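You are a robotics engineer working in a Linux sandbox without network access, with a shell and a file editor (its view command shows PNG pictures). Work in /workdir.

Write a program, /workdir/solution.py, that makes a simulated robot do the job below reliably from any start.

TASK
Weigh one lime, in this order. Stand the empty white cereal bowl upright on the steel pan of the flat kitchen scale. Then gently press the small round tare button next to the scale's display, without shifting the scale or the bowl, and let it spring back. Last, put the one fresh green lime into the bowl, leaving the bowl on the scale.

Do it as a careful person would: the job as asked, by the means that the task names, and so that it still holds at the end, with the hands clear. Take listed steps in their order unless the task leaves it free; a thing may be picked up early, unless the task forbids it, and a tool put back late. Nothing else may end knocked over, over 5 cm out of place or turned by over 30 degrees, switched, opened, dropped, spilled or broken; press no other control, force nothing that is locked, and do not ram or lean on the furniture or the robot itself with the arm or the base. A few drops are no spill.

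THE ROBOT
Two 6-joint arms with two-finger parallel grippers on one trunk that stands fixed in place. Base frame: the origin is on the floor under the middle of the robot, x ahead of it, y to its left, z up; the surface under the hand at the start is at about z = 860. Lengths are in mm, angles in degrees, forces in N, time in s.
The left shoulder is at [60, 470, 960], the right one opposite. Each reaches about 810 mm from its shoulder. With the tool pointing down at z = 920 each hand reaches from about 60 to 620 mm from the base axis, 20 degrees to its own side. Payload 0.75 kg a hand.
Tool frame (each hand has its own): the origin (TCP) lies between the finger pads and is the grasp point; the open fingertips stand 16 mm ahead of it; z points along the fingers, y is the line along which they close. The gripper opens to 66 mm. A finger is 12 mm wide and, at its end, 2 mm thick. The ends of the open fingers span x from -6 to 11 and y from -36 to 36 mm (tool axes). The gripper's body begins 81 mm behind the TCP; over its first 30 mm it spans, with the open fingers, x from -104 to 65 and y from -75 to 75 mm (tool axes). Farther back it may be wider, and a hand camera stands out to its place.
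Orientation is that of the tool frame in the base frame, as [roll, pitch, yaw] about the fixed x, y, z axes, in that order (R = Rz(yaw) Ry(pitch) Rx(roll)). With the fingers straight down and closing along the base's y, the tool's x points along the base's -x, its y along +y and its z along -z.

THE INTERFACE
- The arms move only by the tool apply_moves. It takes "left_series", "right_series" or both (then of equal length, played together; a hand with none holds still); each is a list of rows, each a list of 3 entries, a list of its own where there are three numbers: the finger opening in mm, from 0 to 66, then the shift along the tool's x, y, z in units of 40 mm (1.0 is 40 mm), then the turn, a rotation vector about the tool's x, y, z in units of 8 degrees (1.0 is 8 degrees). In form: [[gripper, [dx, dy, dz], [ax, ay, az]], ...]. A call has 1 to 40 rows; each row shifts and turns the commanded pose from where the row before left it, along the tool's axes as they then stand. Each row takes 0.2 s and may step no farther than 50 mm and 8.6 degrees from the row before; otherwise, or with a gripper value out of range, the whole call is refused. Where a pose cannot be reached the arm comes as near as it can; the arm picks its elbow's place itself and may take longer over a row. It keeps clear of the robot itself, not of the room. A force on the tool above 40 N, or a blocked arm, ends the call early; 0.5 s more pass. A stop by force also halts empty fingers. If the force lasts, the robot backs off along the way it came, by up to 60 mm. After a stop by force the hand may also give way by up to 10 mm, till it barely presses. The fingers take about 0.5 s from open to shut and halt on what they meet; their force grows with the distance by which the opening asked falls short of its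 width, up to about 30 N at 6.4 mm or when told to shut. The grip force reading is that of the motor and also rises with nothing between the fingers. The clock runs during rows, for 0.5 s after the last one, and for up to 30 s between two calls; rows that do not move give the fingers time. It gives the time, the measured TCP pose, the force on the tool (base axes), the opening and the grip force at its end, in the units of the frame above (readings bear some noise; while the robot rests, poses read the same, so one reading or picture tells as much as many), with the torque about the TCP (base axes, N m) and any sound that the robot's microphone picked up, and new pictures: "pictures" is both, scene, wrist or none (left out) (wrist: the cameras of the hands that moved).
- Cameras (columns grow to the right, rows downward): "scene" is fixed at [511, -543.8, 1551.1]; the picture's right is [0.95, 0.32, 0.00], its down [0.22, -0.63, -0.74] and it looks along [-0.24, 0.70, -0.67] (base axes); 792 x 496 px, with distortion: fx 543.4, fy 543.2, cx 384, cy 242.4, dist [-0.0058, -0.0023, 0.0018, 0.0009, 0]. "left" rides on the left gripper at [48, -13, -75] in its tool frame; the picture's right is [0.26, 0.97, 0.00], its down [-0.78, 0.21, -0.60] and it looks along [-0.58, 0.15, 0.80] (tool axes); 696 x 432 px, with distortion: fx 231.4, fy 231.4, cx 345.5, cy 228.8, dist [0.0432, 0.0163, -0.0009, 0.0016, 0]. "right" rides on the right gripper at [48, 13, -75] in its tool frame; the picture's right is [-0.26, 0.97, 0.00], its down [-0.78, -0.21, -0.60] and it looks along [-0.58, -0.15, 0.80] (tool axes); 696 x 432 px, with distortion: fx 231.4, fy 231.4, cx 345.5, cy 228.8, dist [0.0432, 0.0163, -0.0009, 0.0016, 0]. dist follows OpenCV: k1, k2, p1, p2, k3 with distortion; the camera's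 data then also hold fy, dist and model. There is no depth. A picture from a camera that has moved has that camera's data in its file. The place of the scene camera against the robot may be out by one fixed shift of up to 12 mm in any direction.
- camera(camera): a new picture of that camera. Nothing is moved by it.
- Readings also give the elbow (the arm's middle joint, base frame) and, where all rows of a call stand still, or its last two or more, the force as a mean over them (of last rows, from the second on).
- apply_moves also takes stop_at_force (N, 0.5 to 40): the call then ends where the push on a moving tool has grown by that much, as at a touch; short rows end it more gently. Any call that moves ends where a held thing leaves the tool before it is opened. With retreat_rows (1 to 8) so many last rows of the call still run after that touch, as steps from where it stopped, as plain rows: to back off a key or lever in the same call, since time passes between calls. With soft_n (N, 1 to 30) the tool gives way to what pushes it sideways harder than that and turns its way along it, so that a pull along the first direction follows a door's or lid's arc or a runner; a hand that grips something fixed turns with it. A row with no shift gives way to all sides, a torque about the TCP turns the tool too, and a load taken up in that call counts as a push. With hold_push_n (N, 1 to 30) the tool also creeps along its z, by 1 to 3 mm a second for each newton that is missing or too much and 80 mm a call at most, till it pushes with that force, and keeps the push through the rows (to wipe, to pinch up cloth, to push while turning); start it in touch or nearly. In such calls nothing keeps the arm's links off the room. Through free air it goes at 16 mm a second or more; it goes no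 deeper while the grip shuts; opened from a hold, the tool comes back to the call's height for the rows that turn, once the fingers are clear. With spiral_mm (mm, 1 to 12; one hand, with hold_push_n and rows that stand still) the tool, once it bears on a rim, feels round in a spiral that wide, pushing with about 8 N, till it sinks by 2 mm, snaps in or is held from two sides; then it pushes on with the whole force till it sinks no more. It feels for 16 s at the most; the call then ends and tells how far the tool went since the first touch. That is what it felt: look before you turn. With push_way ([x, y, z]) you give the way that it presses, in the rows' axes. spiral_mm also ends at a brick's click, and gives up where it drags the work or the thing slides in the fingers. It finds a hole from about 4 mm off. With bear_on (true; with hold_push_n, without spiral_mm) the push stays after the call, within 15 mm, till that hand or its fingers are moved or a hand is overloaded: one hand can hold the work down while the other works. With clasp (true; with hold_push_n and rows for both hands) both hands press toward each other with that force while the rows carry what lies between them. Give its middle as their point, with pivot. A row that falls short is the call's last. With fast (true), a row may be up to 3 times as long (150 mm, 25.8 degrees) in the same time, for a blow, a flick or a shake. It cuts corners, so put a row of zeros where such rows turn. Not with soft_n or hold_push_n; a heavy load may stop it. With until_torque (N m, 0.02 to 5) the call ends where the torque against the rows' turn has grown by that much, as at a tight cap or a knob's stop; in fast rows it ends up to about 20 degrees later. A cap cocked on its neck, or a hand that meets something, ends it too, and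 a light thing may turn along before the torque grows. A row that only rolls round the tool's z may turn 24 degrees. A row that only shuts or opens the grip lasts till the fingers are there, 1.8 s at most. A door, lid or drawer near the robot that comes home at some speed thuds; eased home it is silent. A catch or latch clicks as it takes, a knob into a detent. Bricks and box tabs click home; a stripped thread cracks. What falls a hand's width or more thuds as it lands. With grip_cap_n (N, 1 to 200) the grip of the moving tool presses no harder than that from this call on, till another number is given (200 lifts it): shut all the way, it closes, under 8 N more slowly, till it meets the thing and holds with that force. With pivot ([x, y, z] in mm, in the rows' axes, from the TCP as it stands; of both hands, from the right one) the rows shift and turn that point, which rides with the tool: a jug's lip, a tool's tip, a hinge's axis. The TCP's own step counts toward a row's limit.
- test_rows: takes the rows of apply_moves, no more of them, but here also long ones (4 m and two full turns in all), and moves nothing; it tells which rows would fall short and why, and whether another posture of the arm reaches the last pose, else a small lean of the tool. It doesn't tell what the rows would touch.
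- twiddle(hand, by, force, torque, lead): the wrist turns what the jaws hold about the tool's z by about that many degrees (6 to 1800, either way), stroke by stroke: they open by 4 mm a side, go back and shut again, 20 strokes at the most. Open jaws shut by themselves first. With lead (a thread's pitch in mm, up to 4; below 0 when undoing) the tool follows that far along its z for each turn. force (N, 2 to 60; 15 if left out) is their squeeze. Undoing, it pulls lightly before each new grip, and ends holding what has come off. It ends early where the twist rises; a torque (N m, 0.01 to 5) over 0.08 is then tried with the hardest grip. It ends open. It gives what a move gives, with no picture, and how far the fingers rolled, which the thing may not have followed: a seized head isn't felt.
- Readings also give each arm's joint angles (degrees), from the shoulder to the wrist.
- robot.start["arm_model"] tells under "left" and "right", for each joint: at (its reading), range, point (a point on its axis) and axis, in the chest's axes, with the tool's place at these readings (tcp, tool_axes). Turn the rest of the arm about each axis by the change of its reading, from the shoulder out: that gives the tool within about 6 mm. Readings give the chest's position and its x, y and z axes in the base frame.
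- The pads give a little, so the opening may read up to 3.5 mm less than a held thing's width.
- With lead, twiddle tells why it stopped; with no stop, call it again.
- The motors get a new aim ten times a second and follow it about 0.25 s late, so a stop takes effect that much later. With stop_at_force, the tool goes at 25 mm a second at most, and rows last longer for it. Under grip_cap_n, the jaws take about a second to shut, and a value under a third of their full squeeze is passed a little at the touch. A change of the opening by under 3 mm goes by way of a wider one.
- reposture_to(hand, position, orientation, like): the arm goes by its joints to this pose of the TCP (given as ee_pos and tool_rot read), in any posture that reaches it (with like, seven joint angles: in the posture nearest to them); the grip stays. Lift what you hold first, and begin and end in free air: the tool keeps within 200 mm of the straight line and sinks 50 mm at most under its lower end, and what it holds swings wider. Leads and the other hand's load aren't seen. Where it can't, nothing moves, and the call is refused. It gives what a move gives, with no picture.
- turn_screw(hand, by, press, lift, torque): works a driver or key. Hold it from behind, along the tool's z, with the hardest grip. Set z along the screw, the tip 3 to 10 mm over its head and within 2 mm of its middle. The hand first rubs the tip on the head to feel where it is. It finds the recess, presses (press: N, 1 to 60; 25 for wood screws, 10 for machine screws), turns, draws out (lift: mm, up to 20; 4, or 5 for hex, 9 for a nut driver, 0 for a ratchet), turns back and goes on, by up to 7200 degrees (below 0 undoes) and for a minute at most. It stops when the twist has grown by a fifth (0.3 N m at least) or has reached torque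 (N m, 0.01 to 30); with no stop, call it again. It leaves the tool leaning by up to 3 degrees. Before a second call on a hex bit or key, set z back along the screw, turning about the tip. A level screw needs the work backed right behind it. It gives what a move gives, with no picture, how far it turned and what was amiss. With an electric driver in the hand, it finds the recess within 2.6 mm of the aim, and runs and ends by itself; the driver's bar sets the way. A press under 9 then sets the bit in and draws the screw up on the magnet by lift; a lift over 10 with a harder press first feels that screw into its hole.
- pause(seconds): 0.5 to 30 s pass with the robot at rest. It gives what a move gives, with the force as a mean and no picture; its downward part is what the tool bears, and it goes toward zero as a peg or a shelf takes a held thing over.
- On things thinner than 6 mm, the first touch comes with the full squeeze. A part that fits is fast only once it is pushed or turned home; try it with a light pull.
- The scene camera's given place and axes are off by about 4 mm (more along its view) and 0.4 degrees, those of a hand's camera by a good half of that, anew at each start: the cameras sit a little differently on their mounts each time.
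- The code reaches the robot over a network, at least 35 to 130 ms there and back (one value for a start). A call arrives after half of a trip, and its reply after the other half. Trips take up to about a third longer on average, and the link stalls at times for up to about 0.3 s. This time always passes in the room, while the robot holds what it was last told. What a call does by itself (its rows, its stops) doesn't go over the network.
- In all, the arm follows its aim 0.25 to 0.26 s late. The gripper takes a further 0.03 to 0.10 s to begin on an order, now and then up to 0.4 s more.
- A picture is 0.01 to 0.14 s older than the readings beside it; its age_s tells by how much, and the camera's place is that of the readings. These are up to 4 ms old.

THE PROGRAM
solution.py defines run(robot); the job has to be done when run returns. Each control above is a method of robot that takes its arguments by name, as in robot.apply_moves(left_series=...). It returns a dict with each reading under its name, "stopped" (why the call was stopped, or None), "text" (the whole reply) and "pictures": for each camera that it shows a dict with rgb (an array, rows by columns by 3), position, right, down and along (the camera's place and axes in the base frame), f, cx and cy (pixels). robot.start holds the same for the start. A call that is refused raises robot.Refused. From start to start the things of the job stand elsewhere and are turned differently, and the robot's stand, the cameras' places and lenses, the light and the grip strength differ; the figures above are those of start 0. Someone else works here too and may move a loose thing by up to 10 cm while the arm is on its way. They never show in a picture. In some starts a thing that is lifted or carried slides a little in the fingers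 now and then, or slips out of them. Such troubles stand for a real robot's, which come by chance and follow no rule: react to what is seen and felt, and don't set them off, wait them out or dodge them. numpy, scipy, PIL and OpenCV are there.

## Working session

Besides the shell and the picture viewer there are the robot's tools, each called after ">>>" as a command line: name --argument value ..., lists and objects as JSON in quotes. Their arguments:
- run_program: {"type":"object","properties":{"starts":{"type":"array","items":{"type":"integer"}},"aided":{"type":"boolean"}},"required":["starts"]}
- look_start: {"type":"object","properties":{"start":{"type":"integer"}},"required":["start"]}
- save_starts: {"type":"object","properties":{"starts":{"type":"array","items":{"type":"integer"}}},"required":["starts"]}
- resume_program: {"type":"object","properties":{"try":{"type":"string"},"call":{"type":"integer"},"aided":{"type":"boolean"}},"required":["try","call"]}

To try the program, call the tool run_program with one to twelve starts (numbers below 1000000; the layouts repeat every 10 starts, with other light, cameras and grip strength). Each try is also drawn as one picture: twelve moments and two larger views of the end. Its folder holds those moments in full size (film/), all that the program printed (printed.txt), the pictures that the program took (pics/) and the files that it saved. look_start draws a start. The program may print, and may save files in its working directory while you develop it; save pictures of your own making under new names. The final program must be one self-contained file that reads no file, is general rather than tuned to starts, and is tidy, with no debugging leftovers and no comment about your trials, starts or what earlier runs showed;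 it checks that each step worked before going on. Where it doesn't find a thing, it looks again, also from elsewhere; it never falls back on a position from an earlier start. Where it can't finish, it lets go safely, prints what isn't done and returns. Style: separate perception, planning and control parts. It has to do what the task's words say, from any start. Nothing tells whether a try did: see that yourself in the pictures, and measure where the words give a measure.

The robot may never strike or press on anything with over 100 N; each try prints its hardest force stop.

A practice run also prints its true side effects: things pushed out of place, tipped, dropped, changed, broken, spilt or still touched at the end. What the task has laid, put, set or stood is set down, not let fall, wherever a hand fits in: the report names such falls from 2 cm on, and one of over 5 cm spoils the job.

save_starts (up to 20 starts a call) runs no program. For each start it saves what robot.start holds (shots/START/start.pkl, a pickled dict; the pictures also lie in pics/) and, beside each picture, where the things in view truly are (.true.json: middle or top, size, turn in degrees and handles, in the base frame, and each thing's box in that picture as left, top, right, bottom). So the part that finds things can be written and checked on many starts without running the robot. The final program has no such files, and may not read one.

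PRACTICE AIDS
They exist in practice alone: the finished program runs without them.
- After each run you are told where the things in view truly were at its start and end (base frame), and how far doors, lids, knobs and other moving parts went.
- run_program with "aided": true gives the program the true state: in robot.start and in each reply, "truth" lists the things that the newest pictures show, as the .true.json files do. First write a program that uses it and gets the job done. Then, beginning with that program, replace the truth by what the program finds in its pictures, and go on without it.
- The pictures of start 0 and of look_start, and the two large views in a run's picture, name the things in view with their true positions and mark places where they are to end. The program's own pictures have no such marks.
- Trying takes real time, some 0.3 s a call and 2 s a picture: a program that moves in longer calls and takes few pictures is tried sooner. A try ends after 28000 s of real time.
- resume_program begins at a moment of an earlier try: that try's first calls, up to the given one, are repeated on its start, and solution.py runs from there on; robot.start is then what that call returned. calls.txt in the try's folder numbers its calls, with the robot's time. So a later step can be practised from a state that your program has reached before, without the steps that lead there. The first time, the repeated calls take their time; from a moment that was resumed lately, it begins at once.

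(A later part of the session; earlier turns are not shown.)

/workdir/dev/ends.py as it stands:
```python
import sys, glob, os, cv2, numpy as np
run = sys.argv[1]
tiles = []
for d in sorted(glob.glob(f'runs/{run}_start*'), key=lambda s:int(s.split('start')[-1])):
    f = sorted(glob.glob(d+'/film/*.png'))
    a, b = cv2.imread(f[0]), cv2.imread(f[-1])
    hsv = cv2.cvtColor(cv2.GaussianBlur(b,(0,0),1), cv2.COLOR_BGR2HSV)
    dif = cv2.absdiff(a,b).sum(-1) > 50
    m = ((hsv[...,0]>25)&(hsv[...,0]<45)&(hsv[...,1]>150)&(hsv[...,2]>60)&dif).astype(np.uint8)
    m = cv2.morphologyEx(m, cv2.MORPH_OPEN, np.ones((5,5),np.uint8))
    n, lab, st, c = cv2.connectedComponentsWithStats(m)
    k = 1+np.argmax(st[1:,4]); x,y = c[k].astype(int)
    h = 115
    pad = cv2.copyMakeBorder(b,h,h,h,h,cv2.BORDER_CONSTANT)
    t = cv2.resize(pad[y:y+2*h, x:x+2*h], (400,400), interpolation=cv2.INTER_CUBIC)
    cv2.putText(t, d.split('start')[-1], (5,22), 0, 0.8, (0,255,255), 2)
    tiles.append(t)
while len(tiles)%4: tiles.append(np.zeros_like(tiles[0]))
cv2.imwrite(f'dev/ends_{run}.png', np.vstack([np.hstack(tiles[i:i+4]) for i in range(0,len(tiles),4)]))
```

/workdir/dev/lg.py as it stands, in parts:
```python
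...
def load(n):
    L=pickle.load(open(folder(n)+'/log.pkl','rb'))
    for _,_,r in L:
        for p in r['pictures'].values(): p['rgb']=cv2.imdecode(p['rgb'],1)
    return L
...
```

>>> run_program --starts '[73410,281,59062,914733,40274,666815,31956,877,205348,48129,530561,77774]'

```text
start 73410: the program ran to its end; ended at 120 s after 64 calls; force stops 0; side effects: none; picture: runs/029_start73410/film.png
truly, at the start (base frame, mm): cereal bowl middle [490.0, 230.0, 894.0], turned -90.0 degrees; kitchen scale pan top [548.0, 30.0, 878.0], turned -90.0 degrees; kitchen scale tare button middle [444.0, -25.0, 879.0], slid to -0.0 (shut 0.0, open 2.0); lime middle [423.0, -167.0, 883.0], turned -149.0 degrees; kitchen scale middle [530.0, 30.0, 869.0], turned -90.0 degrees; teaspoon middle [580.0, -110.0, 867.0], turned -5.0 degrees; mug middle [600.0, -220.0, 907.0], turned -130.0 degrees; measuring jug middle [610.0, 400.0, 932.0], turned -120.0 degrees; mug middle [560.0, -340.0, 907.0], turned -160.0 degrees
truly, at the end (base frame, mm): cereal bowl middle [539.0, 22.0, 912.0], turned -109.0 degrees; kitchen scale pan top [548.0, 30.0, 878.0], turned -90.0 degrees; kitchen scale tare button middle [444.0, -25.0, 879.0], slid to -0.0 (shut 0.0, open 2.0); lime middle [554.0, 31.0, 910.0], turned -121.0 degrees
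truly, parts that move: kitchen scale tare button slides from 0 (shut) to 2 (open) mm: -0 at the start, -0 to 2 on the way, -0 at the end; kettle switch turns from 0 (shut) to 14 (open) degrees: 0 at the start, 0 to 0 on the way, 0 at the end
Done: the bowl is on the scale, tared, with the lime in it.

start 281: the program ran to its end; ended at 117 s after 66 calls; force stops 0; side effects: none; picture: runs/029_start281/film.png
truly, at the start (base frame, mm): cereal bowl middle [440.0, 180.0, 894.0], turned -90.0 degrees; kitchen scale pan top [498.0, -20.0, 878.0], turned -90.0 degrees; kitchen scale tare button middle [394.0, -75.0, 879.0], slid to -0.0 (shut 0.0, open 2.0); lime middle [294.0, -253.0, 883.0], turned 163.0 degrees; kitchen scale middle [480.0, -20.0, 869.0], turned -90.0 degrees; teaspoon middle [530.0, -160.0, 867.0], turned -5.0 degrees; mug middle [550.0, -270.0, 907.0], turned -130.0 degrees; mug middle [510.0, -390.0, 907.0], turned -160.0 degrees; measuring jug middle [560.0, 350.0, 932.0], turned -120.0 degrees
truly, at the end (base frame, mm): cereal bowl middle [499.0, -18.0, 912.0], turned -100.0 degrees; kitchen scale tare button middle [394.0, -75.0, 879.0], slid to -0.0 (shut 0.0, open 2.0); lime middle [510.0, -11.0, 909.0], turned -135.0 degrees; mug middle [510.0, -390.0, 907.0], turned -160.0 degrees; mug middle [550.0, -270.0, 907.0], turned -130.0 degrees
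truly, parts that move: kitchen scale tare button slides from 0 (shut) to 2 (open) mm: -0 at the start, -0 to 2 on the way, -0 at the end; kettle switch turns from 0 (shut) to 14 (open) degrees: 0 at the start, 0 to 0 on the way, 0 at the end
Done: the bowl is on the scale, tared, with the lime in it.

start 59062: the program ran to its end; ended at 119 s after 65 calls; force stops 0; side effects: none; picture: runs/029_start59062/film.png
truly, at the start (base frame, mm): cereal bowl middle [440.0, 180.0, 894.0], turned -90.0 degrees; kitchen scale pan top [498.0, -20.0, 878.0], turned -90.0 degrees; kitchen scale tare button middle [394.0, -75.0, 879.0], slid to -0.0 (shut 0.0, open 2.0); lime middle [406.0, -253.0, 883.0], turned -101.0 degrees; kitchen scale middle [480.0, -20.0, 869.0], turned -90.0 degrees; teaspoon middle [530.0, -160.0, 867.0], turned -5.0 degrees; mug middle [550.0, -270.0, 907.0], turned -130.0 degrees; measuring jug middle [560.0, 350.0, 932.0], turned -120.0 degrees; mug middle [510.0, -390.0, 907.0], turned -160.0 degrees
truly, at the end (base frame, mm): cereal bowl middle [501.0, -23.0, 912.0], turned -100.0 degrees; kitchen scale pan top [498.0, -20.0, 878.0], turned -90.0 degrees; kitchen scale tare button middle [394.0, -75.0, 879.0], slid to -0.0 (shut 0.0, open 2.0); lime middle [515.0, -15.0, 909.0], turned 34.0 degrees; mug middle [510.0, -390.0, 907.0], turned -160.0 degrees
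truly, parts that move: kitchen scale tare button slides from 0 (shut) to 2 (open) mm: -0 at the start, -0 to 2 on the way, -0 at the end
Done: the bowl is on the scale, tared, with the lime in it.

start 914733: the program ran to its end; ended at 115 s after 66 calls; force stops 0; side effects: none; picture: runs/029_start914733/film.png
truly, at the start (base frame, mm): cereal bowl middle [490.0, 230.0, 894.0], turned -90.0 degrees; kitchen scale pan top [548.0, 30.0, 878.0], turned -90.0 degrees; kitchen scale tare button middle [444.0, -25.0, 879.0], slid to -0.0 (shut 0.0, open 2.0); lime middle [282.0, -59.0, 883.0], turned 122.0 degrees; kitchen scale middle [530.0, 30.0, 869.0], turned -90.0 degrees; teaspoon middle [580.0, -110.0, 867.0], turned -5.0 degrees; mug middle [600.0, -220.0, 907.0], turned -130.0 degrees; measuring jug middle [610.0, 400.0, 932.0], turned -120.0 degrees
truly, at the end (base frame, mm): cereal bowl middle [548.0, 33.0, 912.0], turned -111.0 degrees; kitchen scale pan top [548.0, 30.0, 878.0], turned -90.0 degrees; kitchen scale tare button middle [444.0, -25.0, 879.0], slid to -0.0 (shut 0.0, open 2.0); lime middle [563.0, 26.0, 910.0], turned 136.0 degrees
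truly, parts that move: kitchen scale tare button slides from 0 (shut) to 2 (open) mm: -0 at the start, -0 to 2 on the way, -0 at the end
Done: the bowl is on the scale, tared, with the lime in it.

start 40274: the program ran to its end; ended at 122 s after 67 calls; force stops 0; side effects: none; picture: runs/029_start40274/film.png
truly, at the start (base frame, mm): cereal bowl middle [440.0, 180.0, 894.0], turned -90.0 degrees; kitchen scale pan top [498.0, -20.0, 878.0], turned -90.0 degrees; kitchen scale tare button middle [394.0, -75.0, 879.0], slid to -0.0 (shut 0.0, open 2.0); lime middle [431.0, -272.0, 883.0], turned 146.0 degrees; kitchen scale middle [480.0, -20.0, 869.0], turned -90.0 degrees; teaspoon middle [530.0, -160.0, 867.0], turned -5.0 degrees; mug middle [550.0, -270.0, 907.0], turned -130.0 degrees; measuring jug middle [560.0, 350.0, 932.0], turned -120.0 degrees; mug middle [510.0, -390.0, 907.0], turned -160.0 degrees
truly, at the end (base frame, mm): cereal bowl middle [498.0, -26.0, 912.0], turned -100.0 degrees; kitchen scale tare button middle [394.0, -75.0, 879.0], slid to -0.0 (shut 0.0, open 2.0); lime middle [505.0, -17.0, 910.0], turned -135.0 degrees
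truly, parts that move: kitchen scale tare button slides from 0 (shut) to 2 (open) mm: -0 at the start, -0 to 2 on the way, -0 at the end; kettle lid turns from 0 (shut) to 82 (open) degrees: -0 at the start, -0 to -0 on the way, -0 at the end
Done: the bowl is on the scale, tared, with the lime in it.

start 666815: the program ran to its end; ended at 114 s after 67 calls; force stops 0; side effects: none; picture: runs/029_start666815/film.png
truly, at the start (base frame, mm): cereal bowl middle [490.0, 180.0, 894.0], turned -90.0 degrees; kitchen scale pan top [548.0, -20.0, 878.0], turned -90.0 degrees; kitchen scale tare button middle [444.0, -75.0, 879.0], slid to -0.0 (shut 0.0, open 2.0); lime middle [340.0, -230.0, 883.0], turned -170.0 degrees; kitchen scale middle [530.0, -20.0, 869.0], turned -90.0 degrees; teaspoon middle [580.0, -160.0, 867.0], turned -5.0 degrees; mug middle [600.0, -270.0, 907.0], turned -130.0 degrees
truly, at the end (base frame, mm): cereal bowl middle [547.0, -20.0, 912.0], turned -104.0 degrees; kitchen scale pan top [548.0, -20.0, 878.0], turned -90.0 degrees; kitchen scale tare button middle [444.0, -75.0, 879.0], slid to -0.0 (shut 0.0, open 2.0); lime middle [555.0, -6.0, 910.0], turned -140.0 degrees
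truly, parts that move: kitchen scale tare button slides from 0 (shut) to 2 (open) mm: -0 at the start, -0 to 2 on the way, -0 at the end
Done: the bowl is on the scale, tared, with the lime in it.

start 31956: the program ran to its end; ended at 126 s after 70 calls; force stops 0; side effects: none; picture: runs/029_start31956/film.png
truly, at the start (base frame, mm): cereal bowl middle [440.0, 180.0, 894.0], turned -90.0 degrees; kitchen scale pan top [498.0, -20.0, 878.0], turned -90.0 degrees; kitchen scale tare button middle [394.0, -75.0, 879.0], slid to -0.0 (shut 0.0, open 2.0); lime middle [381.0, -233.0, 883.0], turned -155.0 degrees; kitchen scale middle [480.0, -20.0, 869.0], turned -90.0 degrees; measuring jug middle [560.0, 350.0, 932.0], turned -120.0 degrees; teaspoon middle [530.0, -160.0, 867.0], turned -5.0 degrees; mug middle [550.0, -270.0, 907.0], turned -130.0 degrees; mug middle [510.0, -390.0, 907.0], turned -160.0 degrees
truly, at the end (base frame, mm): cereal bowl middle [499.0, -18.0, 912.0], turned -114.0 degrees; kitchen scale tare button middle [394.0, -75.0, 879.0], slid to -0.0 (shut 0.0, open 2.0); lime middle [508.0, -9.0, 909.0], turned -138.0 degrees
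truly, parts that move: kitchen scale tare button slides from 0 (shut) to 2 (open) mm: -0 at the start, -0 to 2 on the way, -0 at the end
Done: the bowl is on the scale, tared, with the lime in it.

start 877: the program ran to its end; ended at 142 s after 80 calls; force stops 0; side effects: none; picture: runs/029_start877/film.png
truly, at the start (base frame, mm): cereal bowl middle [440.0, 180.0, 894.0], turned -90.0 degrees; kitchen scale pan top [498.0, -20.0, 878.0], turned -90.0 degrees; kitchen scale tare button middle [394.0, -75.0, 879.0], slid to -0.0 (shut 0.0, open 2.0); lime middle [295.0, -225.0, 883.0], turned -6.0 degrees; kitchen scale middle [480.0, -20.0, 869.0], turned -90.0 degrees; measuring jug middle [560.0, 350.0, 932.0], turned -120.0 degrees; teaspoon middle [530.0, -160.0, 867.0], turned -5.0 degrees; mug middle [550.0, -270.0, 907.0], turned -130.0 degrees; mug middle [510.0, -390.0, 907.0], turned -160.0 degrees
truly, at the end (base frame, mm): cereal bowl middle [500.0, -25.0, 912.0], turned -100.0 degrees; kitchen scale pan top [498.0, -20.0, 878.0], turned -90.0 degrees; kitchen scale tare button middle [394.0, -75.0, 879.0], slid to -0.0 (shut 0.0, open 2.0); lime middle [512.0, -25.0, 909.0], turned 40.0 degrees
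truly, parts that move: kitchen scale tare button slides from 0 (shut) to 2 (open) mm: -0 at the start, -0 to 2 on the way, -0 at the end
Setback: the bowl slid in the fingers.
Setback: the left hand lost what it held.
Done: the bowl is on the scale, tared, with the lime in it.

start 205348: the program ran to its end; ended at 130 s after 71 calls; force stops 0; side effects: none; picture: runs/029_start205348/film.png
truly, at the start (base frame, mm): cereal bowl middle [490.0, 230.0, 894.0], turned -90.0 degrees; kitchen scale pan top [548.0, 30.0, 878.0], turned -90.0 degrees; kitchen scale tare button middle [444.0, -25.0, 879.0], slid to -0.0 (shut 0.0, open 2.0); lime middle [302.0, -168.0, 883.0], turned 123.0 degrees; kitchen scale middle [530.0, 30.0, 869.0], turned -90.0 degrees; teaspoon middle [580.0, -110.0, 867.0], turned -5.0 degrees; measuring jug middle [610.0, 400.0, 932.0], turned -120.0 degrees; mug middle [600.0, -220.0, 907.0], turned -130.0 degrees
truly, at the end (base frame, mm): cereal bowl middle [542.0, 23.0, 912.0], turned -115.0 degrees; kitchen scale pan top [548.0, 30.0, 878.0], turned -90.0 degrees; kitchen scale tare button middle [444.0, -25.0, 879.0], slid to -0.0 (shut 0.0, open 2.0); lime middle [553.0, 37.0, 910.0], turned -117.0 degrees
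truly, parts that move: kitchen scale tare button slides from 0 (shut) to 2 (open) mm: -0 at the start, -0 to 2 on the way, -0 at the end
Done: the bowl is on the scale, tared, with the lime in it.

start 48129: the program ran to its end; ended at 125 s after 72 calls; force stops 0; side effects: none; picture: runs/029_start48129/film.png
truly, at the start (base frame, mm): cereal bowl middle [440.0, 180.0, 894.0], turned -90.0 degrees; kitchen scale pan top [498.0, -20.0, 878.0], turned -90.0 degrees; kitchen scale tare button middle [394.0, -75.0, 879.0], slid to -0.0 (shut 0.0, open 2.0); lime middle [283.0, -53.0, 883.0], turned -172.0 degrees; kitchen scale middle [480.0, -20.0, 869.0], turned -90.0 degrees; teaspoon middle [530.0, -160.0, 867.0], turned -5.0 degrees; mug middle [550.0, -270.0, 907.0], turned -130.0 degrees; measuring jug middle [560.0, 350.0, 932.0], turned -120.0 degrees; mug middle [510.0, -390.0, 907.0], turned -160.0 degrees
truly, at the end (base frame, mm): cereal bowl middle [498.0, -22.0, 912.0], turned -97.0 degrees; kitchen scale pan top [498.0, -20.0, 878.0], turned -90.0 degrees; kitchen scale tare button middle [394.0, -75.0, 879.0], slid to -0.0 (shut 0.0, open 2.0); lime middle [508.0, -15.0, 909.0], turned -136.0 degrees
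truly, parts that move: kitchen scale tare button slides from 0 (shut) to 2 (open) mm: -0 at the start, -0 to 2 on the way, -0 at the end
Done: the bowl is on the scale, tared, with the lime in it.

start 530561: the program ran to its end; ended at 112 s after 65 calls; force stops 0; side effects: none; picture: runs/029_start530561/film.png
truly, at the start (base frame, mm): cereal bowl middle [440.0, 180.0, 894.0], turned -90.0 degrees; kitchen scale pan top [498.0, -20.0, 878.0], turned -90.0 degrees; kitchen scale tare button middle [394.0, -75.0, 879.0], slid to -0.0 (shut 0.0, open 2.0); lime middle [294.0, -253.0, 883.0], turned 163.0 degrees; kitchen scale middle [480.0, -20.0, 869.0], turned -90.0 degrees; teaspoon middle [530.0, -160.0, 867.0], turned -5.0 degrees; mug middle [550.0, -270.0, 907.0], turned -130.0 degrees; measuring jug middle [560.0, 350.0, 932.0], turned -120.0 degrees; mug middle [510.0, -390.0, 907.0], turned -160.0 degrees
truly, at the end (base frame, mm): cereal bowl middle [500.0, -24.0, 912.0], turned -101.0 degrees; kitchen scale tare button middle [394.0, -75.0, 879.0], slid to -0.0 (shut 0.0, open 2.0); lime middle [512.0, -16.0, 909.0], turned -138.0 degrees; mug middle [510.0, -390.0, 907.0], turned -160.0 degrees
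truly, parts that move: kitchen scale tare button slides from 0 (shut) to 2 (open) mm: -0 at the start, -0 to 2 on the way, -0 at the end
Done: the bowl is on the scale, tared, with the lime in it.

start 77774: the program ran to its end; ended at 120 s after 66 calls; force stops 0; side effects: none; picture: runs/029_start77774/film.png
truly, at the start (base frame, mm): cereal bowl middle [440.0, 180.0, 894.0], turned -90.0 degrees; kitchen scale pan top [498.0, -20.0, 878.0], turned -90.0 degrees; kitchen scale tare button middle [394.0, -75.0, 879.0], slid to -0.0 (shut 0.0, open 2.0); lime middle [431.0, -272.0, 883.0], turned 146.0 degrees; kitchen scale middle [480.0, -20.0, 869.0], turned -90.0 degrees; teaspoon middle [530.0, -160.0, 867.0], turned -5.0 degrees; mug middle [550.0, -270.0, 907.0], turned -130.0 degrees; measuring jug middle [560.0, 350.0, 932.0], turned -120.0 degrees; mug middle [510.0, -390.0, 907.0], turned -160.0 degrees
truly, at the end (base frame, mm): cereal bowl middle [498.0, -24.0, 912.0], turned -100.0 degrees; kitchen scale pan top [498.0, -20.0, 878.0], turned -90.0 degrees; kitchen scale tare button middle [394.0, -75.0, 879.0], slid to -0.0 (shut 0.0, open 2.0); lime middle [512.0, -16.0, 909.0], turned -133.0 degrees
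truly, parts that move: kitchen scale tare button slides from 0 (shut) to 2 (open) mm: -0 at the start, -0 to 2 on the way, -0 at the end
Done: the bowl is on the scale, tared, with the lime in it.
```

View /workdir/runs/029_start877/film.png

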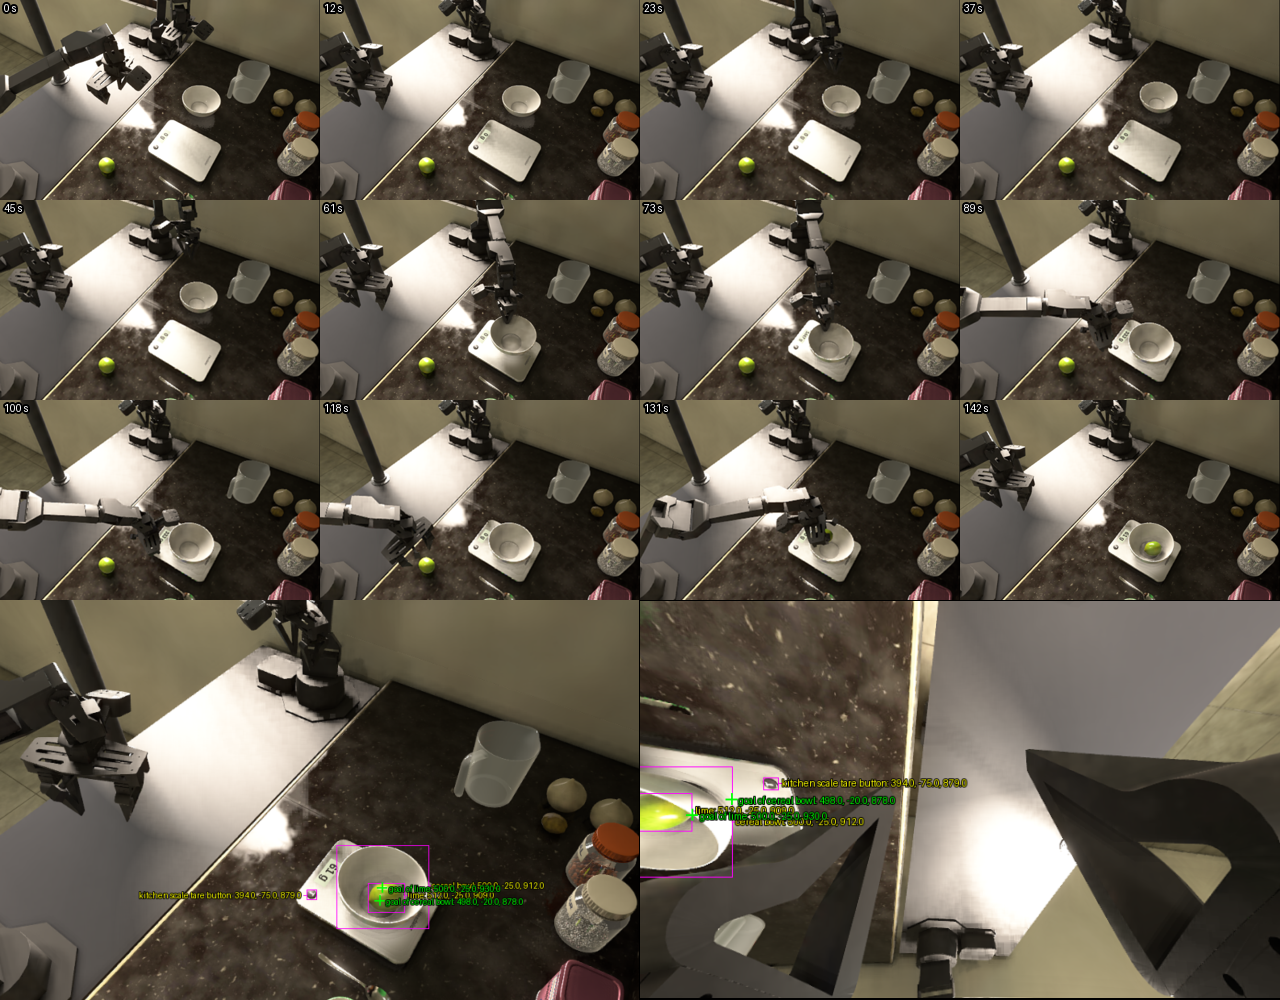

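```bash
cd /workdir && cut -c1-260 runs/029_start877/calls.txt | head -50; ls runs/029_start877/pics | head -80; python3 dev/ends.py 029
```

```text
1 6.3 s apply_moves
2 7.1 s reposture_to
3 11.2 s apply_moves
4 12.0 s reposture_to
5 12.0 s camera
6 17.9 s apply_moves
7 20.8 s apply_moves
8 23.0 s apply_moves
9 24.5 s apply_moves
10 26.9 s apply_moves
11 27.7 s apply_moves
12 29.2 s apply_moves
13 31.2 s apply_moves
14 31.2 s camera
15 32.7 s apply_moves
16 34.1 s apply_moves
17 36.6 s apply_moves
18 37.4 s reposture_to
19 37.5 s camera
20 42.2 s apply_moves
21 45.4 s apply_moves
22 47.8 s apply_moves
23 50.2 s apply_moves
24 53.0 s apply_moves
25 54.4 s apply_moves
26 56.3 s apply_moves
27 56.4 s camera
28 61.1 s apply_moves
29 61.1 s camera
30 63.1 s apply_moves
31 64.0 s apply_moves
32 65.0 s apply_moves
33 65.9 s apply_moves
34 66.9 s apply_moves
35 67.9 s apply_moves
36 68.8 s apply_moves
37 69.8 s apply_moves
38 70.7 s apply_moves
39 71.7 s apply_moves
40 72.6 s apply_moves
41 73.6 s apply_moves
42 75.0 s apply_moves
43 76.9 s apply_moves
44 80.3 s apply_moves
45 81.0 s reposture_to
46 81.2 s camera
47 85.3 s apply_moves
48 88.8 s apply_moves
49 91.8 s apply_moves
50 94.6 s apply_moves
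000_left.json
000_left.png
000_right.json
000_right.png
000_scene.json
000_scene.png
007_scene.json
007_scene.png
008_left.json
008_left.png
010_left.json
010_left.png
011_left.json
011_left.png
013_left.json
013_left.png
019_scene.json
019_scene.png
025_scene.json
025_scene.png
026_left.json
026_left.png
027_left.json
027_left.png
029_left.json
029_left.png
030_left.json
030_left.png
035_scene.json
035_scene.png
037_scene.json
037_scene.png
057_scene.json
057_scene.png
058_right.json
058_right.png
059_right.json
059_right.png
061_right.json
061_right.png
074_right.json
074_right.png
079_scene.json
079_scene.png
080_right.json
080_right.png
081_right.json
081_right.png
083_right.json
083_right.png
089_right.json
089_right.png
090_right.json
090_right.png
092_right.json
092_right.png
099_scene.json
099_scene.png
```

```bash
cd /workdir && python3 - <<'EOF'
import cv2, numpy as np
d='runs/029_start877/pics/'
t=[]
for n in ('007','019','025','035'):
    a=cv2.imread(d+n+'_scene.png')
    c=cv2.resize(a[110:330,400:620],(480,480),interpolation=cv2.INTER_CUBIC)
    cv2.putText(c,n,(5,22),0,0.8,(0,255,255),2); t.append(c)
cv2.imwrite('dev/slip877.png',np.hstack(t))
EOF
cat runs/029_start877/pics/019_scene.json | head -40; ls dev | head -80
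```

```text
{"position": [628.1, -443.3, 1634.3], "right": [0.8318, 0.5551, 0.0], "down": [0.4118, -0.617, -0.6706], "along": [-0.3723, 0.5578, -0.7418], "f": 587.5, "cx": 384.0, "cy": 242.4, "fy": 587.3, "dist": [-0.0058, -0.0023, 0.0018, 0.0009, 0], "model": "radial", "age_s": 0.047}an.py
ba.py
base.py
build.sh
cal.py
cams.pkl
cams.py
clr.py
dbg.py
e1.py
e2.py
e3.py
e4.py
ed.py
ends.py
ends_028.png
ends_029.png
fing.py
fs.py
geo.py
harness.py
inj.sh
inject.py
kin.py
lg.py
mont.py
nt.sh
p1.py
p10.py
p2.py
p3.py
p4.py
p5.py
p6.py
p7.py
p8.py
p9.py
prof.py
slip877.png
sol.py
sol_v10.py
sol_v11.py
sol_v12.py
sol_v13.py
sol_v14.py
sol_v15.py
sol_v16.py
sol_v17.py
sol_v18.py
sol_v6.py
sol_v7.py
sol_v8.py
sol_v9.py
t1.py
t10.py
t11.py
t11s.py
t12.py
t13.py
t14.py
t15.py
t16.py
t17.py
t18.py
t19.py
t2.py
t20.py
t21.py
t22.py
t23.py
t24.py
t3.py
t4.py
t5.py
t6.py
t7.py
t8.py
t9.py
tr.py
v0.py
```

View /workdir/dev/slip877.png

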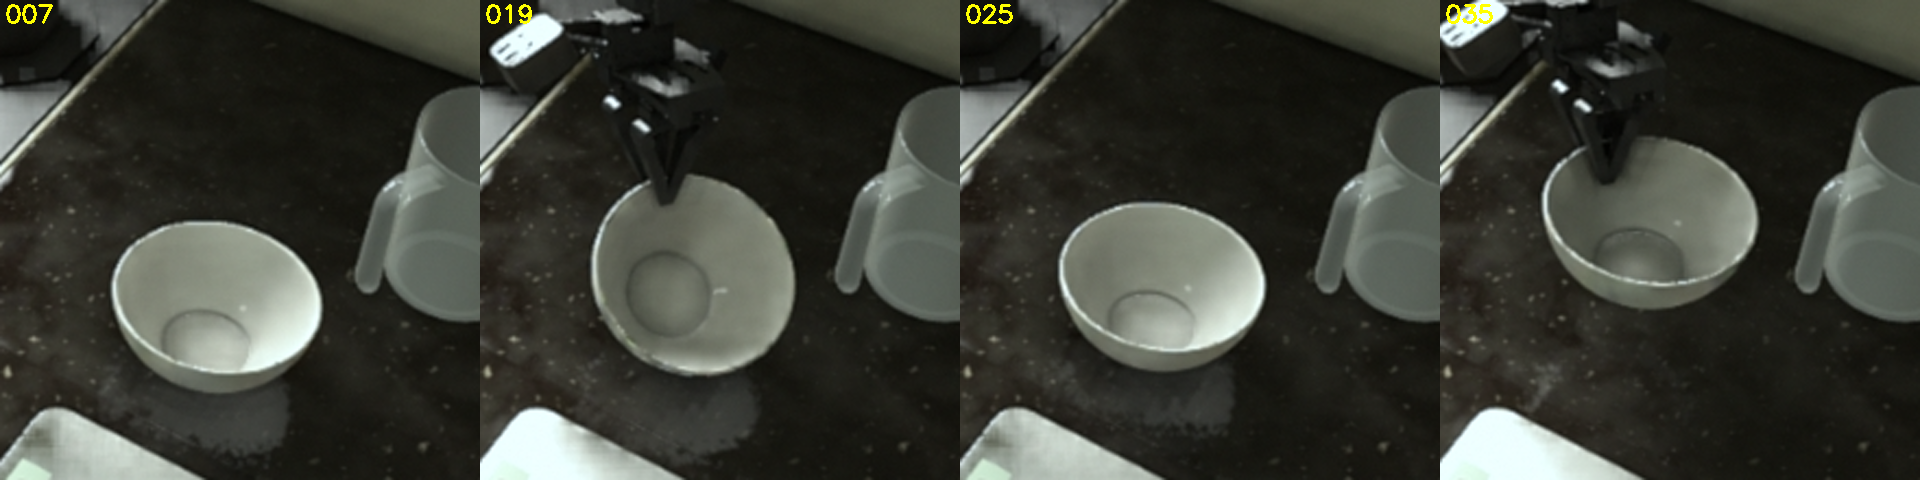

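View /workdir/dev/ends_029.png

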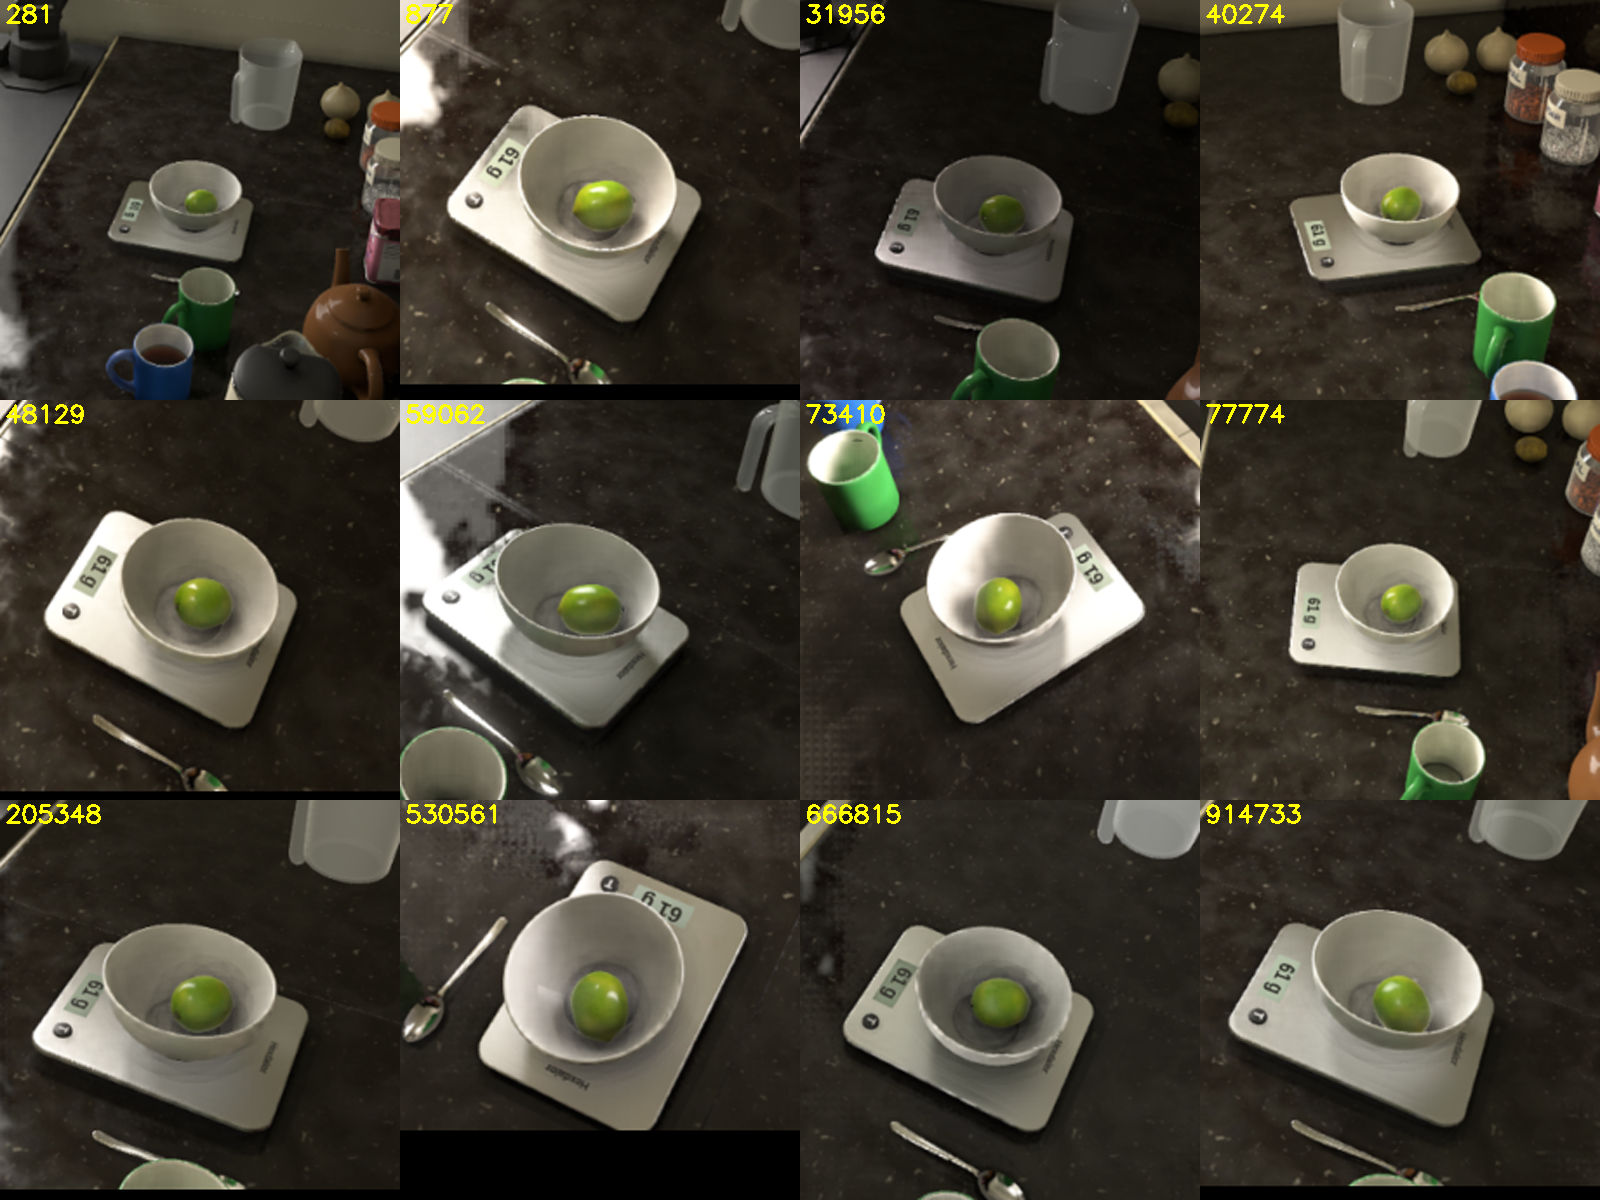

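>>> run_program --starts '[15630,842971,3392,720483,96514,4475,358206,61147,999998,27359,184923,452787]'

```text
start 15630: the program ran to its end; ended at 135 s after 69 calls; force stops 0; side effects: none; picture: runs/030_start15630/film.png
truly, at the start (base frame, mm): cereal bowl middle [490.0, 230.0, 894.0], turned -90.0 degrees; kitchen scale pan top [548.0, 30.0, 878.0], turned -90.0 degrees; kitchen scale tare button middle [444.0, -25.0, 879.0], slid to -0.0 (shut 0.0, open 2.0); lime middle [423.0, -167.0, 883.0], turned -149.0 degrees; kitchen scale middle [530.0, 30.0, 869.0], turned -90.0 degrees; teaspoon middle [580.0, -110.0, 867.0], turned -5.0 degrees; mug middle [600.0, -220.0, 907.0], turned -130.0 degrees
truly, at the end (base frame, mm): cereal bowl middle [541.0, 22.0, 912.0], turned -110.0 degrees; kitchen scale pan top [548.0, 30.0, 878.0], turned -90.0 degrees; kitchen scale tare button middle [444.0, -25.0, 879.0], slid to -0.0 (shut 0.0, open 2.0); lime middle [554.0, 33.0, 910.0], turned 37.0 degrees
truly, parts that move: kitchen scale tare button slides from 0 (shut) to 2 (open) mm: -0 at the start, -0 to 2 on the way, -0 at the end; kettle switch turns from 0 (shut) to 14 (open) degrees: 0 at the start, 0 to 0 on the way, 0 at the end
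Done: the bowl is on the scale, tared, with the lime in it.

start 842971: the program ran to its end; ended at 116 s after 66 calls; force stops 0; side effects: none; picture: runs/030_start842971/film.png
truly, at the start (base frame, mm): cereal bowl middle [440.0, 180.0, 894.0], turned -90.0 degrees; kitchen scale pan top [498.0, -20.0, 878.0], turned -90.0 degrees; kitchen scale tare button middle [394.0, -75.0, 879.0], slid to -0.0 (shut 0.0, open 2.0); lime middle [294.0, -253.0, 883.0], turned 163.0 degrees; kitchen scale middle [480.0, -20.0, 869.0], turned -90.0 degrees; teaspoon middle [530.0, -160.0, 867.0], turned -5.0 degrees; mug middle [550.0, -270.0, 907.0], turned -130.0 degrees; measuring jug middle [560.0, 350.0, 932.0], turned -120.0 degrees; mug middle [510.0, -390.0, 907.0], turned -160.0 degrees
truly, at the end (base frame, mm): cereal bowl middle [499.0, -25.0, 912.0], turned -100.0 degrees; kitchen scale tare button middle [394.0, -75.0, 879.0], slid to -0.0 (shut 0.0, open 2.0); lime middle [512.0, -16.0, 909.0], turned -137.0 degrees; mug middle [510.0, -390.0, 907.0], turned -160.0 degrees; mug middle [550.0, -270.0, 907.0], turned -130.0 degrees
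truly, parts that move: kitchen scale tare button slides from 0 (shut) to 2 (open) mm: -0 at the start, -0 to 2 on the way, -0 at the end
Done: the bowl is on the scale, tared, with the lime in it.

start 3392: the program ran to its end; ended at 136 s after 77 calls; force stops 0; side effects: none; picture: runs/030_start3392/film.png
truly, at the start (base frame, mm): cereal bowl middle [440.0, 180.0, 894.0], turned -90.0 degrees; kitchen scale pan top [498.0, -20.0, 878.0], turned -90.0 degrees; kitchen scale tare button middle [394.0, -75.0, 879.0], slid to -0.0 (shut 0.0, open 2.0); lime middle [406.0, -253.0, 883.0], turned -101.0 degrees; kitchen scale middle [480.0, -20.0, 869.0], turned -90.0 degrees; teaspoon middle [530.0, -160.0, 867.0], turned -5.0 degrees; mug middle [550.0, -270.0, 907.0], turned -130.0 degrees; measuring jug middle [560.0, 350.0, 932.0], turned -120.0 degrees; mug middle [510.0, -390.0, 907.0], turned -160.0 degrees
truly, at the end (base frame, mm): cereal bowl middle [498.0, -23.0, 912.0], turned -106.0 degrees; kitchen scale pan top [498.0, -20.0, 878.0], turned -90.0 degrees; kitchen scale tare button middle [394.0, -75.0, 879.0], slid to -0.0 (shut 0.0, open 2.0); lime middle [512.0, -13.0, 909.0], turned 43.0 degrees
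truly, parts that move: kitchen scale tare button slides from 0 (shut) to 2 (open) mm: -0 at the start, -0 to 2 on the way, -0 at the end
Done: the bowl is on the scale, tared, with the lime in it.

start 720483: the program ran to its end; ended at 132 s after 63 calls; force stops 0; side effects: none; picture: runs/030_start720483/film.png
truly, at the start (base frame, mm): cereal bowl middle [490.0, 230.0, 894.0], turned -90.0 degrees; kitchen scale pan top [548.0, 30.0, 878.0], turned -90.0 degrees; kitchen scale tare button middle [444.0, -25.0, 879.0], slid to -0.0 (shut 0.0, open 2.0); lime middle [282.0, -59.0, 883.0], turned 122.0 degrees; kitchen scale middle [530.0, 30.0, 869.0], turned -90.0 degrees; teaspoon middle [580.0, -110.0, 867.0], turned -5.0 degrees; mug middle [600.0, -220.0, 907.0], turned -130.0 degrees; measuring jug middle [610.0, 400.0, 932.0], turned -120.0 degrees
truly, at the end (base frame, mm): cereal bowl middle [547.0, 28.0, 912.0], turned -105.0 degrees; kitchen scale tare button middle [444.0, -25.0, 879.0], slid to -0.0 (shut 0.0, open 2.0); lime middle [556.0, 14.0, 909.0], turned -64.0 degrees
truly, parts that move: kitchen scale tare button slides from 0 (shut) to 2 (open) mm: -0 at the start, -0 to 2 on the way, -0 at the end
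Done: the bowl is on the scale, tared, with the lime in it.

start 96514: the program ran to its end; ended at 169 s after 96 calls; force stops 0; side effects: none; picture: runs/030_start96514/film.png
truly, at the start (base frame, mm): cereal bowl middle [440.0, 180.0, 894.0], turned -90.0 degrees; kitchen scale pan top [498.0, -20.0, 878.0], turned -90.0 degrees; kitchen scale tare button middle [394.0, -75.0, 879.0], slid to -0.0 (shut 0.0, open 2.0); lime middle [431.0, -272.0, 883.0], turned 146.0 degrees; kitchen scale middle [480.0, -20.0, 869.0], turned -90.0 degrees; teaspoon middle [530.0, -160.0, 867.0], turned -5.0 degrees; mug middle [550.0, -270.0, 907.0], turned -130.0 degrees; measuring jug middle [560.0, 350.0, 932.0], turned -120.0 degrees; mug middle [510.0, -390.0, 907.0], turned -160.0 degrees
truly, at the end (base frame, mm): cereal bowl middle [497.0, -20.0, 912.0], turned -109.0 degrees; kitchen scale pan top [498.0, -20.0, 878.0], turned -90.0 degrees; kitchen scale tare button middle [394.0, -75.0, 879.0], slid to -0.0 (shut 0.0, open 2.0); lime middle [510.0, -10.0, 910.0], turned -133.0 degrees
truly, parts that move: kitchen scale tare button slides from 0 (shut) to 2 (open) mm: -0 at the start, -0 to 2 on the way, -0 at the end; kettle switch turns from 0 (shut) to 14 (open) degrees: 0 at the start, 0 to 0 on the way, 0 at the end
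Setback: the bowl slid in the fingers.
Done: the bowl is on the scale, tared, with the lime in it.

start 4475: the program ran to its end; ended at 121 s after 66 calls; force stops 0; side effects: none; picture: runs/030_start4475/film.png
truly, at the start (base frame, mm): cereal bowl middle [490.0, 180.0, 894.0], turned -90.0 degrees; kitchen scale pan top [548.0, -20.0, 878.0], turned -90.0 degrees; kitchen scale tare button middle [444.0, -75.0, 879.0], slid to -0.0 (shut 0.0, open 2.0); lime middle [340.0, -230.0, 883.0], turned -170.0 degrees; kitchen scale middle [530.0, -20.0, 869.0], turned -90.0 degrees; teaspoon middle [580.0, -160.0, 867.0], turned -5.0 degrees; mug middle [600.0, -270.0, 907.0], turned -130.0 degrees
truly, at the end (base frame, mm): cereal bowl middle [544.0, -26.0, 912.0], turned -101.0 degrees; kitchen scale pan top [548.0, -20.0, 878.0], turned -90.0 degrees; kitchen scale tare button middle [444.0, -75.0, 879.0], slid to -0.0 (shut 0.0, open 2.0); lime middle [545.0, -15.0, 909.0], turned -135.0 degrees
truly, parts that move: kitchen scale tare button slides from 0 (shut) to 2 (open) mm: -0 at the start, -0 to 2 on the way, -0 at the end
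Done: the bowl is on the scale, tared, with the lime in it.

start 358206: the program ran to its end; ended at 131 s after 69 calls; force stops 0; side effects: none; picture: runs/030_start358206/film.png
truly, at the start (base frame, mm): cereal bowl middle [440.0, 180.0, 894.0], turned -90.0 degrees; kitchen scale pan top [498.0, -20.0, 878.0], turned -90.0 degrees; kitchen scale tare button middle [394.0, -75.0, 879.0], slid to -0.0 (shut 0.0, open 2.0); lime middle [381.0, -233.0, 883.0], turned -155.0 degrees; kitchen scale middle [480.0, -20.0, 869.0], turned -90.0 degrees; teaspoon middle [530.0, -160.0, 867.0], turned -5.0 degrees; mug middle [550.0, -270.0, 907.0], turned -130.0 degrees; mug middle [510.0, -390.0, 907.0], turned -160.0 degrees; measuring jug middle [560.0, 350.0, 932.0], turned -120.0 degrees
truly, at the end (base frame, mm): cereal bowl middle [499.0, -20.0, 912.0], turned -94.0 degrees; kitchen scale pan top [498.0, -20.0, 878.0], turned -90.0 degrees; kitchen scale tare button middle [394.0, -75.0, 879.0], slid to -0.0 (shut 0.0, open 2.0); lime middle [503.0, -6.0, 909.0], turned 36.0 degrees
truly, parts that move: kitchen scale tare button slides from 0 (shut) to 2 (open) mm: -0 at the start, -0 to 2 on the way, -0 at the end; kettle switch turns from 0 (shut) to 14 (open) degrees: 0 at the start, 0 to 0 on the way, 0 at the end; kettle lid turns from 0 (shut) to 82 (open) degrees: -0 at the start, -0 to -0 on the way, -0 at the end
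Done: the bowl is on the scale, tared, with the lime in it.

start 61147: the program ran to its end; ended at 114 s after 64 calls; force stops 0; side effects: none; picture: runs/030_start61147/film.png
truly, at the start (base frame, mm): cereal bowl middle [440.0, 180.0, 894.0], turned -90.0 degrees; kitchen scale pan top [498.0, -20.0, 878.0], turned -90.0 degrees; kitchen scale tare button middle [394.0, -75.0, 879.0], slid to -0.0 (shut 0.0, open 2.0); lime middle [295.0, -225.0, 883.0], turned -6.0 degrees; kitchen scale middle [480.0, -20.0, 869.0], turned -90.0 degrees; measuring jug middle [560.0, 350.0, 932.0], turned -120.0 degrees; teaspoon middle [530.0, -160.0, 867.0], turned -5.0 degrees; mug middle [550.0, -270.0, 907.0], turned -130.0 degrees; mug middle [510.0, -390.0, 907.0], turned -160.0 degrees
truly, at the end (base frame, mm): cereal bowl middle [500.0, -19.0, 912.0], turned -98.0 degrees; kitchen scale pan top [498.0, -20.0, 878.0], turned -90.0 degrees; kitchen scale tare button middle [394.0, -75.0, 879.0], slid to -0.0 (shut 0.0, open 2.0); lime middle [511.0, -16.0, 909.0], turned 41.0 degrees
truly, parts that move: kitchen scale tare button slides from 0 (shut) to 2 (open) mm: -0 at the start, -0 to 2 on the way, -0 at the end
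Done: the bowl is on the scale, tared, with the lime in it.

start 999998: the program ran to its end; ended at 127 s after 65 calls; force stops 0; side effects: none; picture: runs/030_start999998/film.png
truly, at the start (base frame, mm): cereal bowl middle [490.0, 230.0, 894.0], turned -90.0 degrees; kitchen scale pan top [548.0, 30.0, 878.0], turned -90.0 degrees; kitchen scale tare button middle [444.0, -25.0, 879.0], slid to -0.0 (shut 0.0, open 2.0); lime middle [302.0, -168.0, 883.0], turned 123.0 degrees; kitchen scale middle [530.0, 30.0, 869.0], turned -90.0 degrees; teaspoon middle [580.0, -110.0, 867.0], turned -5.0 degrees; mug middle [600.0, -220.0, 907.0], turned -130.0 degrees
truly, at the end (base frame, mm): cereal bowl middle [541.0, 18.0, 912.0], turned -105.0 degrees; kitchen scale pan top [548.0, 30.0, 878.0], turned -90.0 degrees; kitchen scale tare button middle [444.0, -25.0, 879.0], slid to -0.0 (shut 0.0, open 2.0); lime middle [548.0, 31.0, 909.0], turned -122.0 degrees
truly, parts that move: kitchen scale tare button slides from 0 (shut) to 2 (open) mm: -0 at the start, -0 to 2 on the way, -0 at the end
Done: the bowl is on the scale, tared, with the lime in it.

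start 27359: the program ran to its end; ended at 156 s after 89 calls; force stops 0; side effects: none; picture: runs/030_start27359/film.png
truly, at the start (base frame, mm): cereal bowl middle [440.0, 180.0, 894.0], turned -90.0 degrees; kitchen scale pan top [498.0, -20.0, 878.0], turned -90.0 degrees; kitchen scale tare button middle [394.0, -75.0, 879.0], slid to -0.0 (shut 0.0, open 2.0); lime middle [283.0, -53.0, 883.0], turned -172.0 degrees; kitchen scale middle [480.0, -20.0, 869.0], turned -90.0 degrees; measuring jug middle [560.0, 350.0, 932.0], turned -120.0 degrees; teaspoon middle [530.0, -160.0, 867.0], turned -5.0 degrees; mug middle [550.0, -270.0, 907.0], turned -130.0 degrees; mug middle [510.0, -390.0, 907.0], turned -160.0 degrees
truly, at the end (base frame, mm): cereal bowl middle [496.0, -21.0, 912.0], turned -107.0 degrees; kitchen scale pan top [498.0, -20.0, 878.0], turned -90.0 degrees; kitchen scale tare button middle [394.0, -75.0, 879.0], slid to -0.0 (shut 0.0, open 2.0); lime middle [506.0, -9.0, 909.0], turned -136.0 degrees
truly, parts that move: kitchen scale tare button slides from 0 (shut) to 2 (open) mm: -0 at the start, -0 to 2 on the way, -0 at the end
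Setback: the bowl slid in the fingers.
Done: the bowl is on the scale, tared, with the lime in it.

start 184923: the program ran to its end; ended at 134 s after 64 calls; force stops 0; side effects: none; picture: runs/030_start184923/film.png
truly, at the start (base frame, mm): cereal bowl middle [490.0, 230.0, 894.0], turned -90.0 degrees; kitchen scale pan top [548.0, 30.0, 878.0], turned -90.0 degrees; kitchen scale tare button middle [444.0, -25.0, 879.0], slid to -0.0 (shut 0.0, open 2.0); lime middle [282.0, -59.0, 883.0], turned 122.0 degrees; kitchen scale middle [530.0, 30.0, 869.0], turned -90.0 degrees; teaspoon middle [580.0, -110.0, 867.0], turned -5.0 degrees; mug middle [600.0, -220.0, 907.0], turned -130.0 degrees; mug middle [560.0, -340.0, 907.0], turned -160.0 degrees; measuring jug middle [610.0, 400.0, 932.0], turned -120.0 degrees
truly, at the end (base frame, mm): cereal bowl middle [550.0, 29.0, 912.0], turned -104.0 degrees; kitchen scale tare button middle [444.0, -25.0, 879.0], slid to -0.0 (shut 0.0, open 2.0); lime middle [557.0, 16.0, 909.0], turned -87.0 degrees
truly, parts that move: kitchen scale tare button slides from 0 (shut) to 2 (open) mm: -0 at the start, -0 to 2 on the way, -0 at the end
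Done: the bowl is on the scale, tared, with the lime in it.

start 452787: the program ran to its end; ended at 126 s after 64 calls; force stops 0; side effects: none; picture: runs/030_start452787/film.png
truly, at the start (base frame, mm): cereal bowl middle [440.0, 180.0, 894.0], turned -90.0 degrees; kitchen scale pan top [498.0, -20.0, 878.0], turned -90.0 degrees; kitchen scale tare button middle [394.0, -75.0, 879.0], slid to -0.0 (shut 0.0, open 2.0); lime middle [295.0, -225.0, 883.0], turned -6.0 degrees; kitchen scale middle [480.0, -20.0, 869.0], turned -90.0 degrees; measuring jug middle [560.0, 350.0, 932.0], turned -120.0 degrees; teaspoon middle [530.0, -160.0, 867.0], turned -5.0 degrees; mug middle [550.0, -270.0, 907.0], turned -130.0 degrees; mug middle [510.0, -390.0, 907.0], turned -160.0 degrees
truly, at the end (base frame, mm): cereal bowl middle [499.0, -21.0, 912.0], turned -99.0 degrees; kitchen scale pan top [498.0, -20.0, 878.0], turned -90.0 degrees; kitchen scale tare button middle [394.0, -75.0, 879.0], slid to -0.0 (shut 0.0, open 2.0); lime middle [507.0, -17.0, 909.0], turned 30.0 degrees
truly, parts that move: kitchen scale tare button slides from 0 (shut) to 2 (open) mm: -0 at the start, -0 to 2 on the way, -0 at the end
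Done: the bowl is on the scale, tared, with the lime in it.
```

```bash
cd /workdir && python3 dev/ends.py 030 && python3 - <<'EOF'
import cv2, numpy as np, glob, json
rows=[]
for s in ('96514','27359','3392'):
    d=f'runs/030_start{s}/pics/'
    fs=sorted(glob.glob(d+'*_scene.png'))[1:5]
    t=[]
    for f in fs:
        j=json.load(open(f[:-4]+'.json'))
        q=np.array([440,180,930.])-j['position']
        u=j['cx']+j['f']*q@j['right']/(q@j['along']); v=j['cy']+j['f']*q@j['down']/(q@j['along'])
        h=120; a=cv2.copyMakeBorder(cv2.imread(f),h,h,h,h,cv2.BORDER_CONSTANT)
        c=cv2.resize(a[int(v):int(v)+2*h,int(u):int(u)+2*h],(400,400),interpolation=cv2.INTER_CUBIC)
        cv2.putText(c,s+' '+f.split('/')[-1][:3],(5,22),0,0.8,(0,255,255),2); t.append(c)
    rows.append(np.hstack(t))
cv2.imwrite('dev/slip030.png',np.vstack(rows))
EOF
cmp solution.py dev/sol.py && cmp solution.py runs/030_start3392/solution.py && echo unchanged
```

```text
unchanged
```

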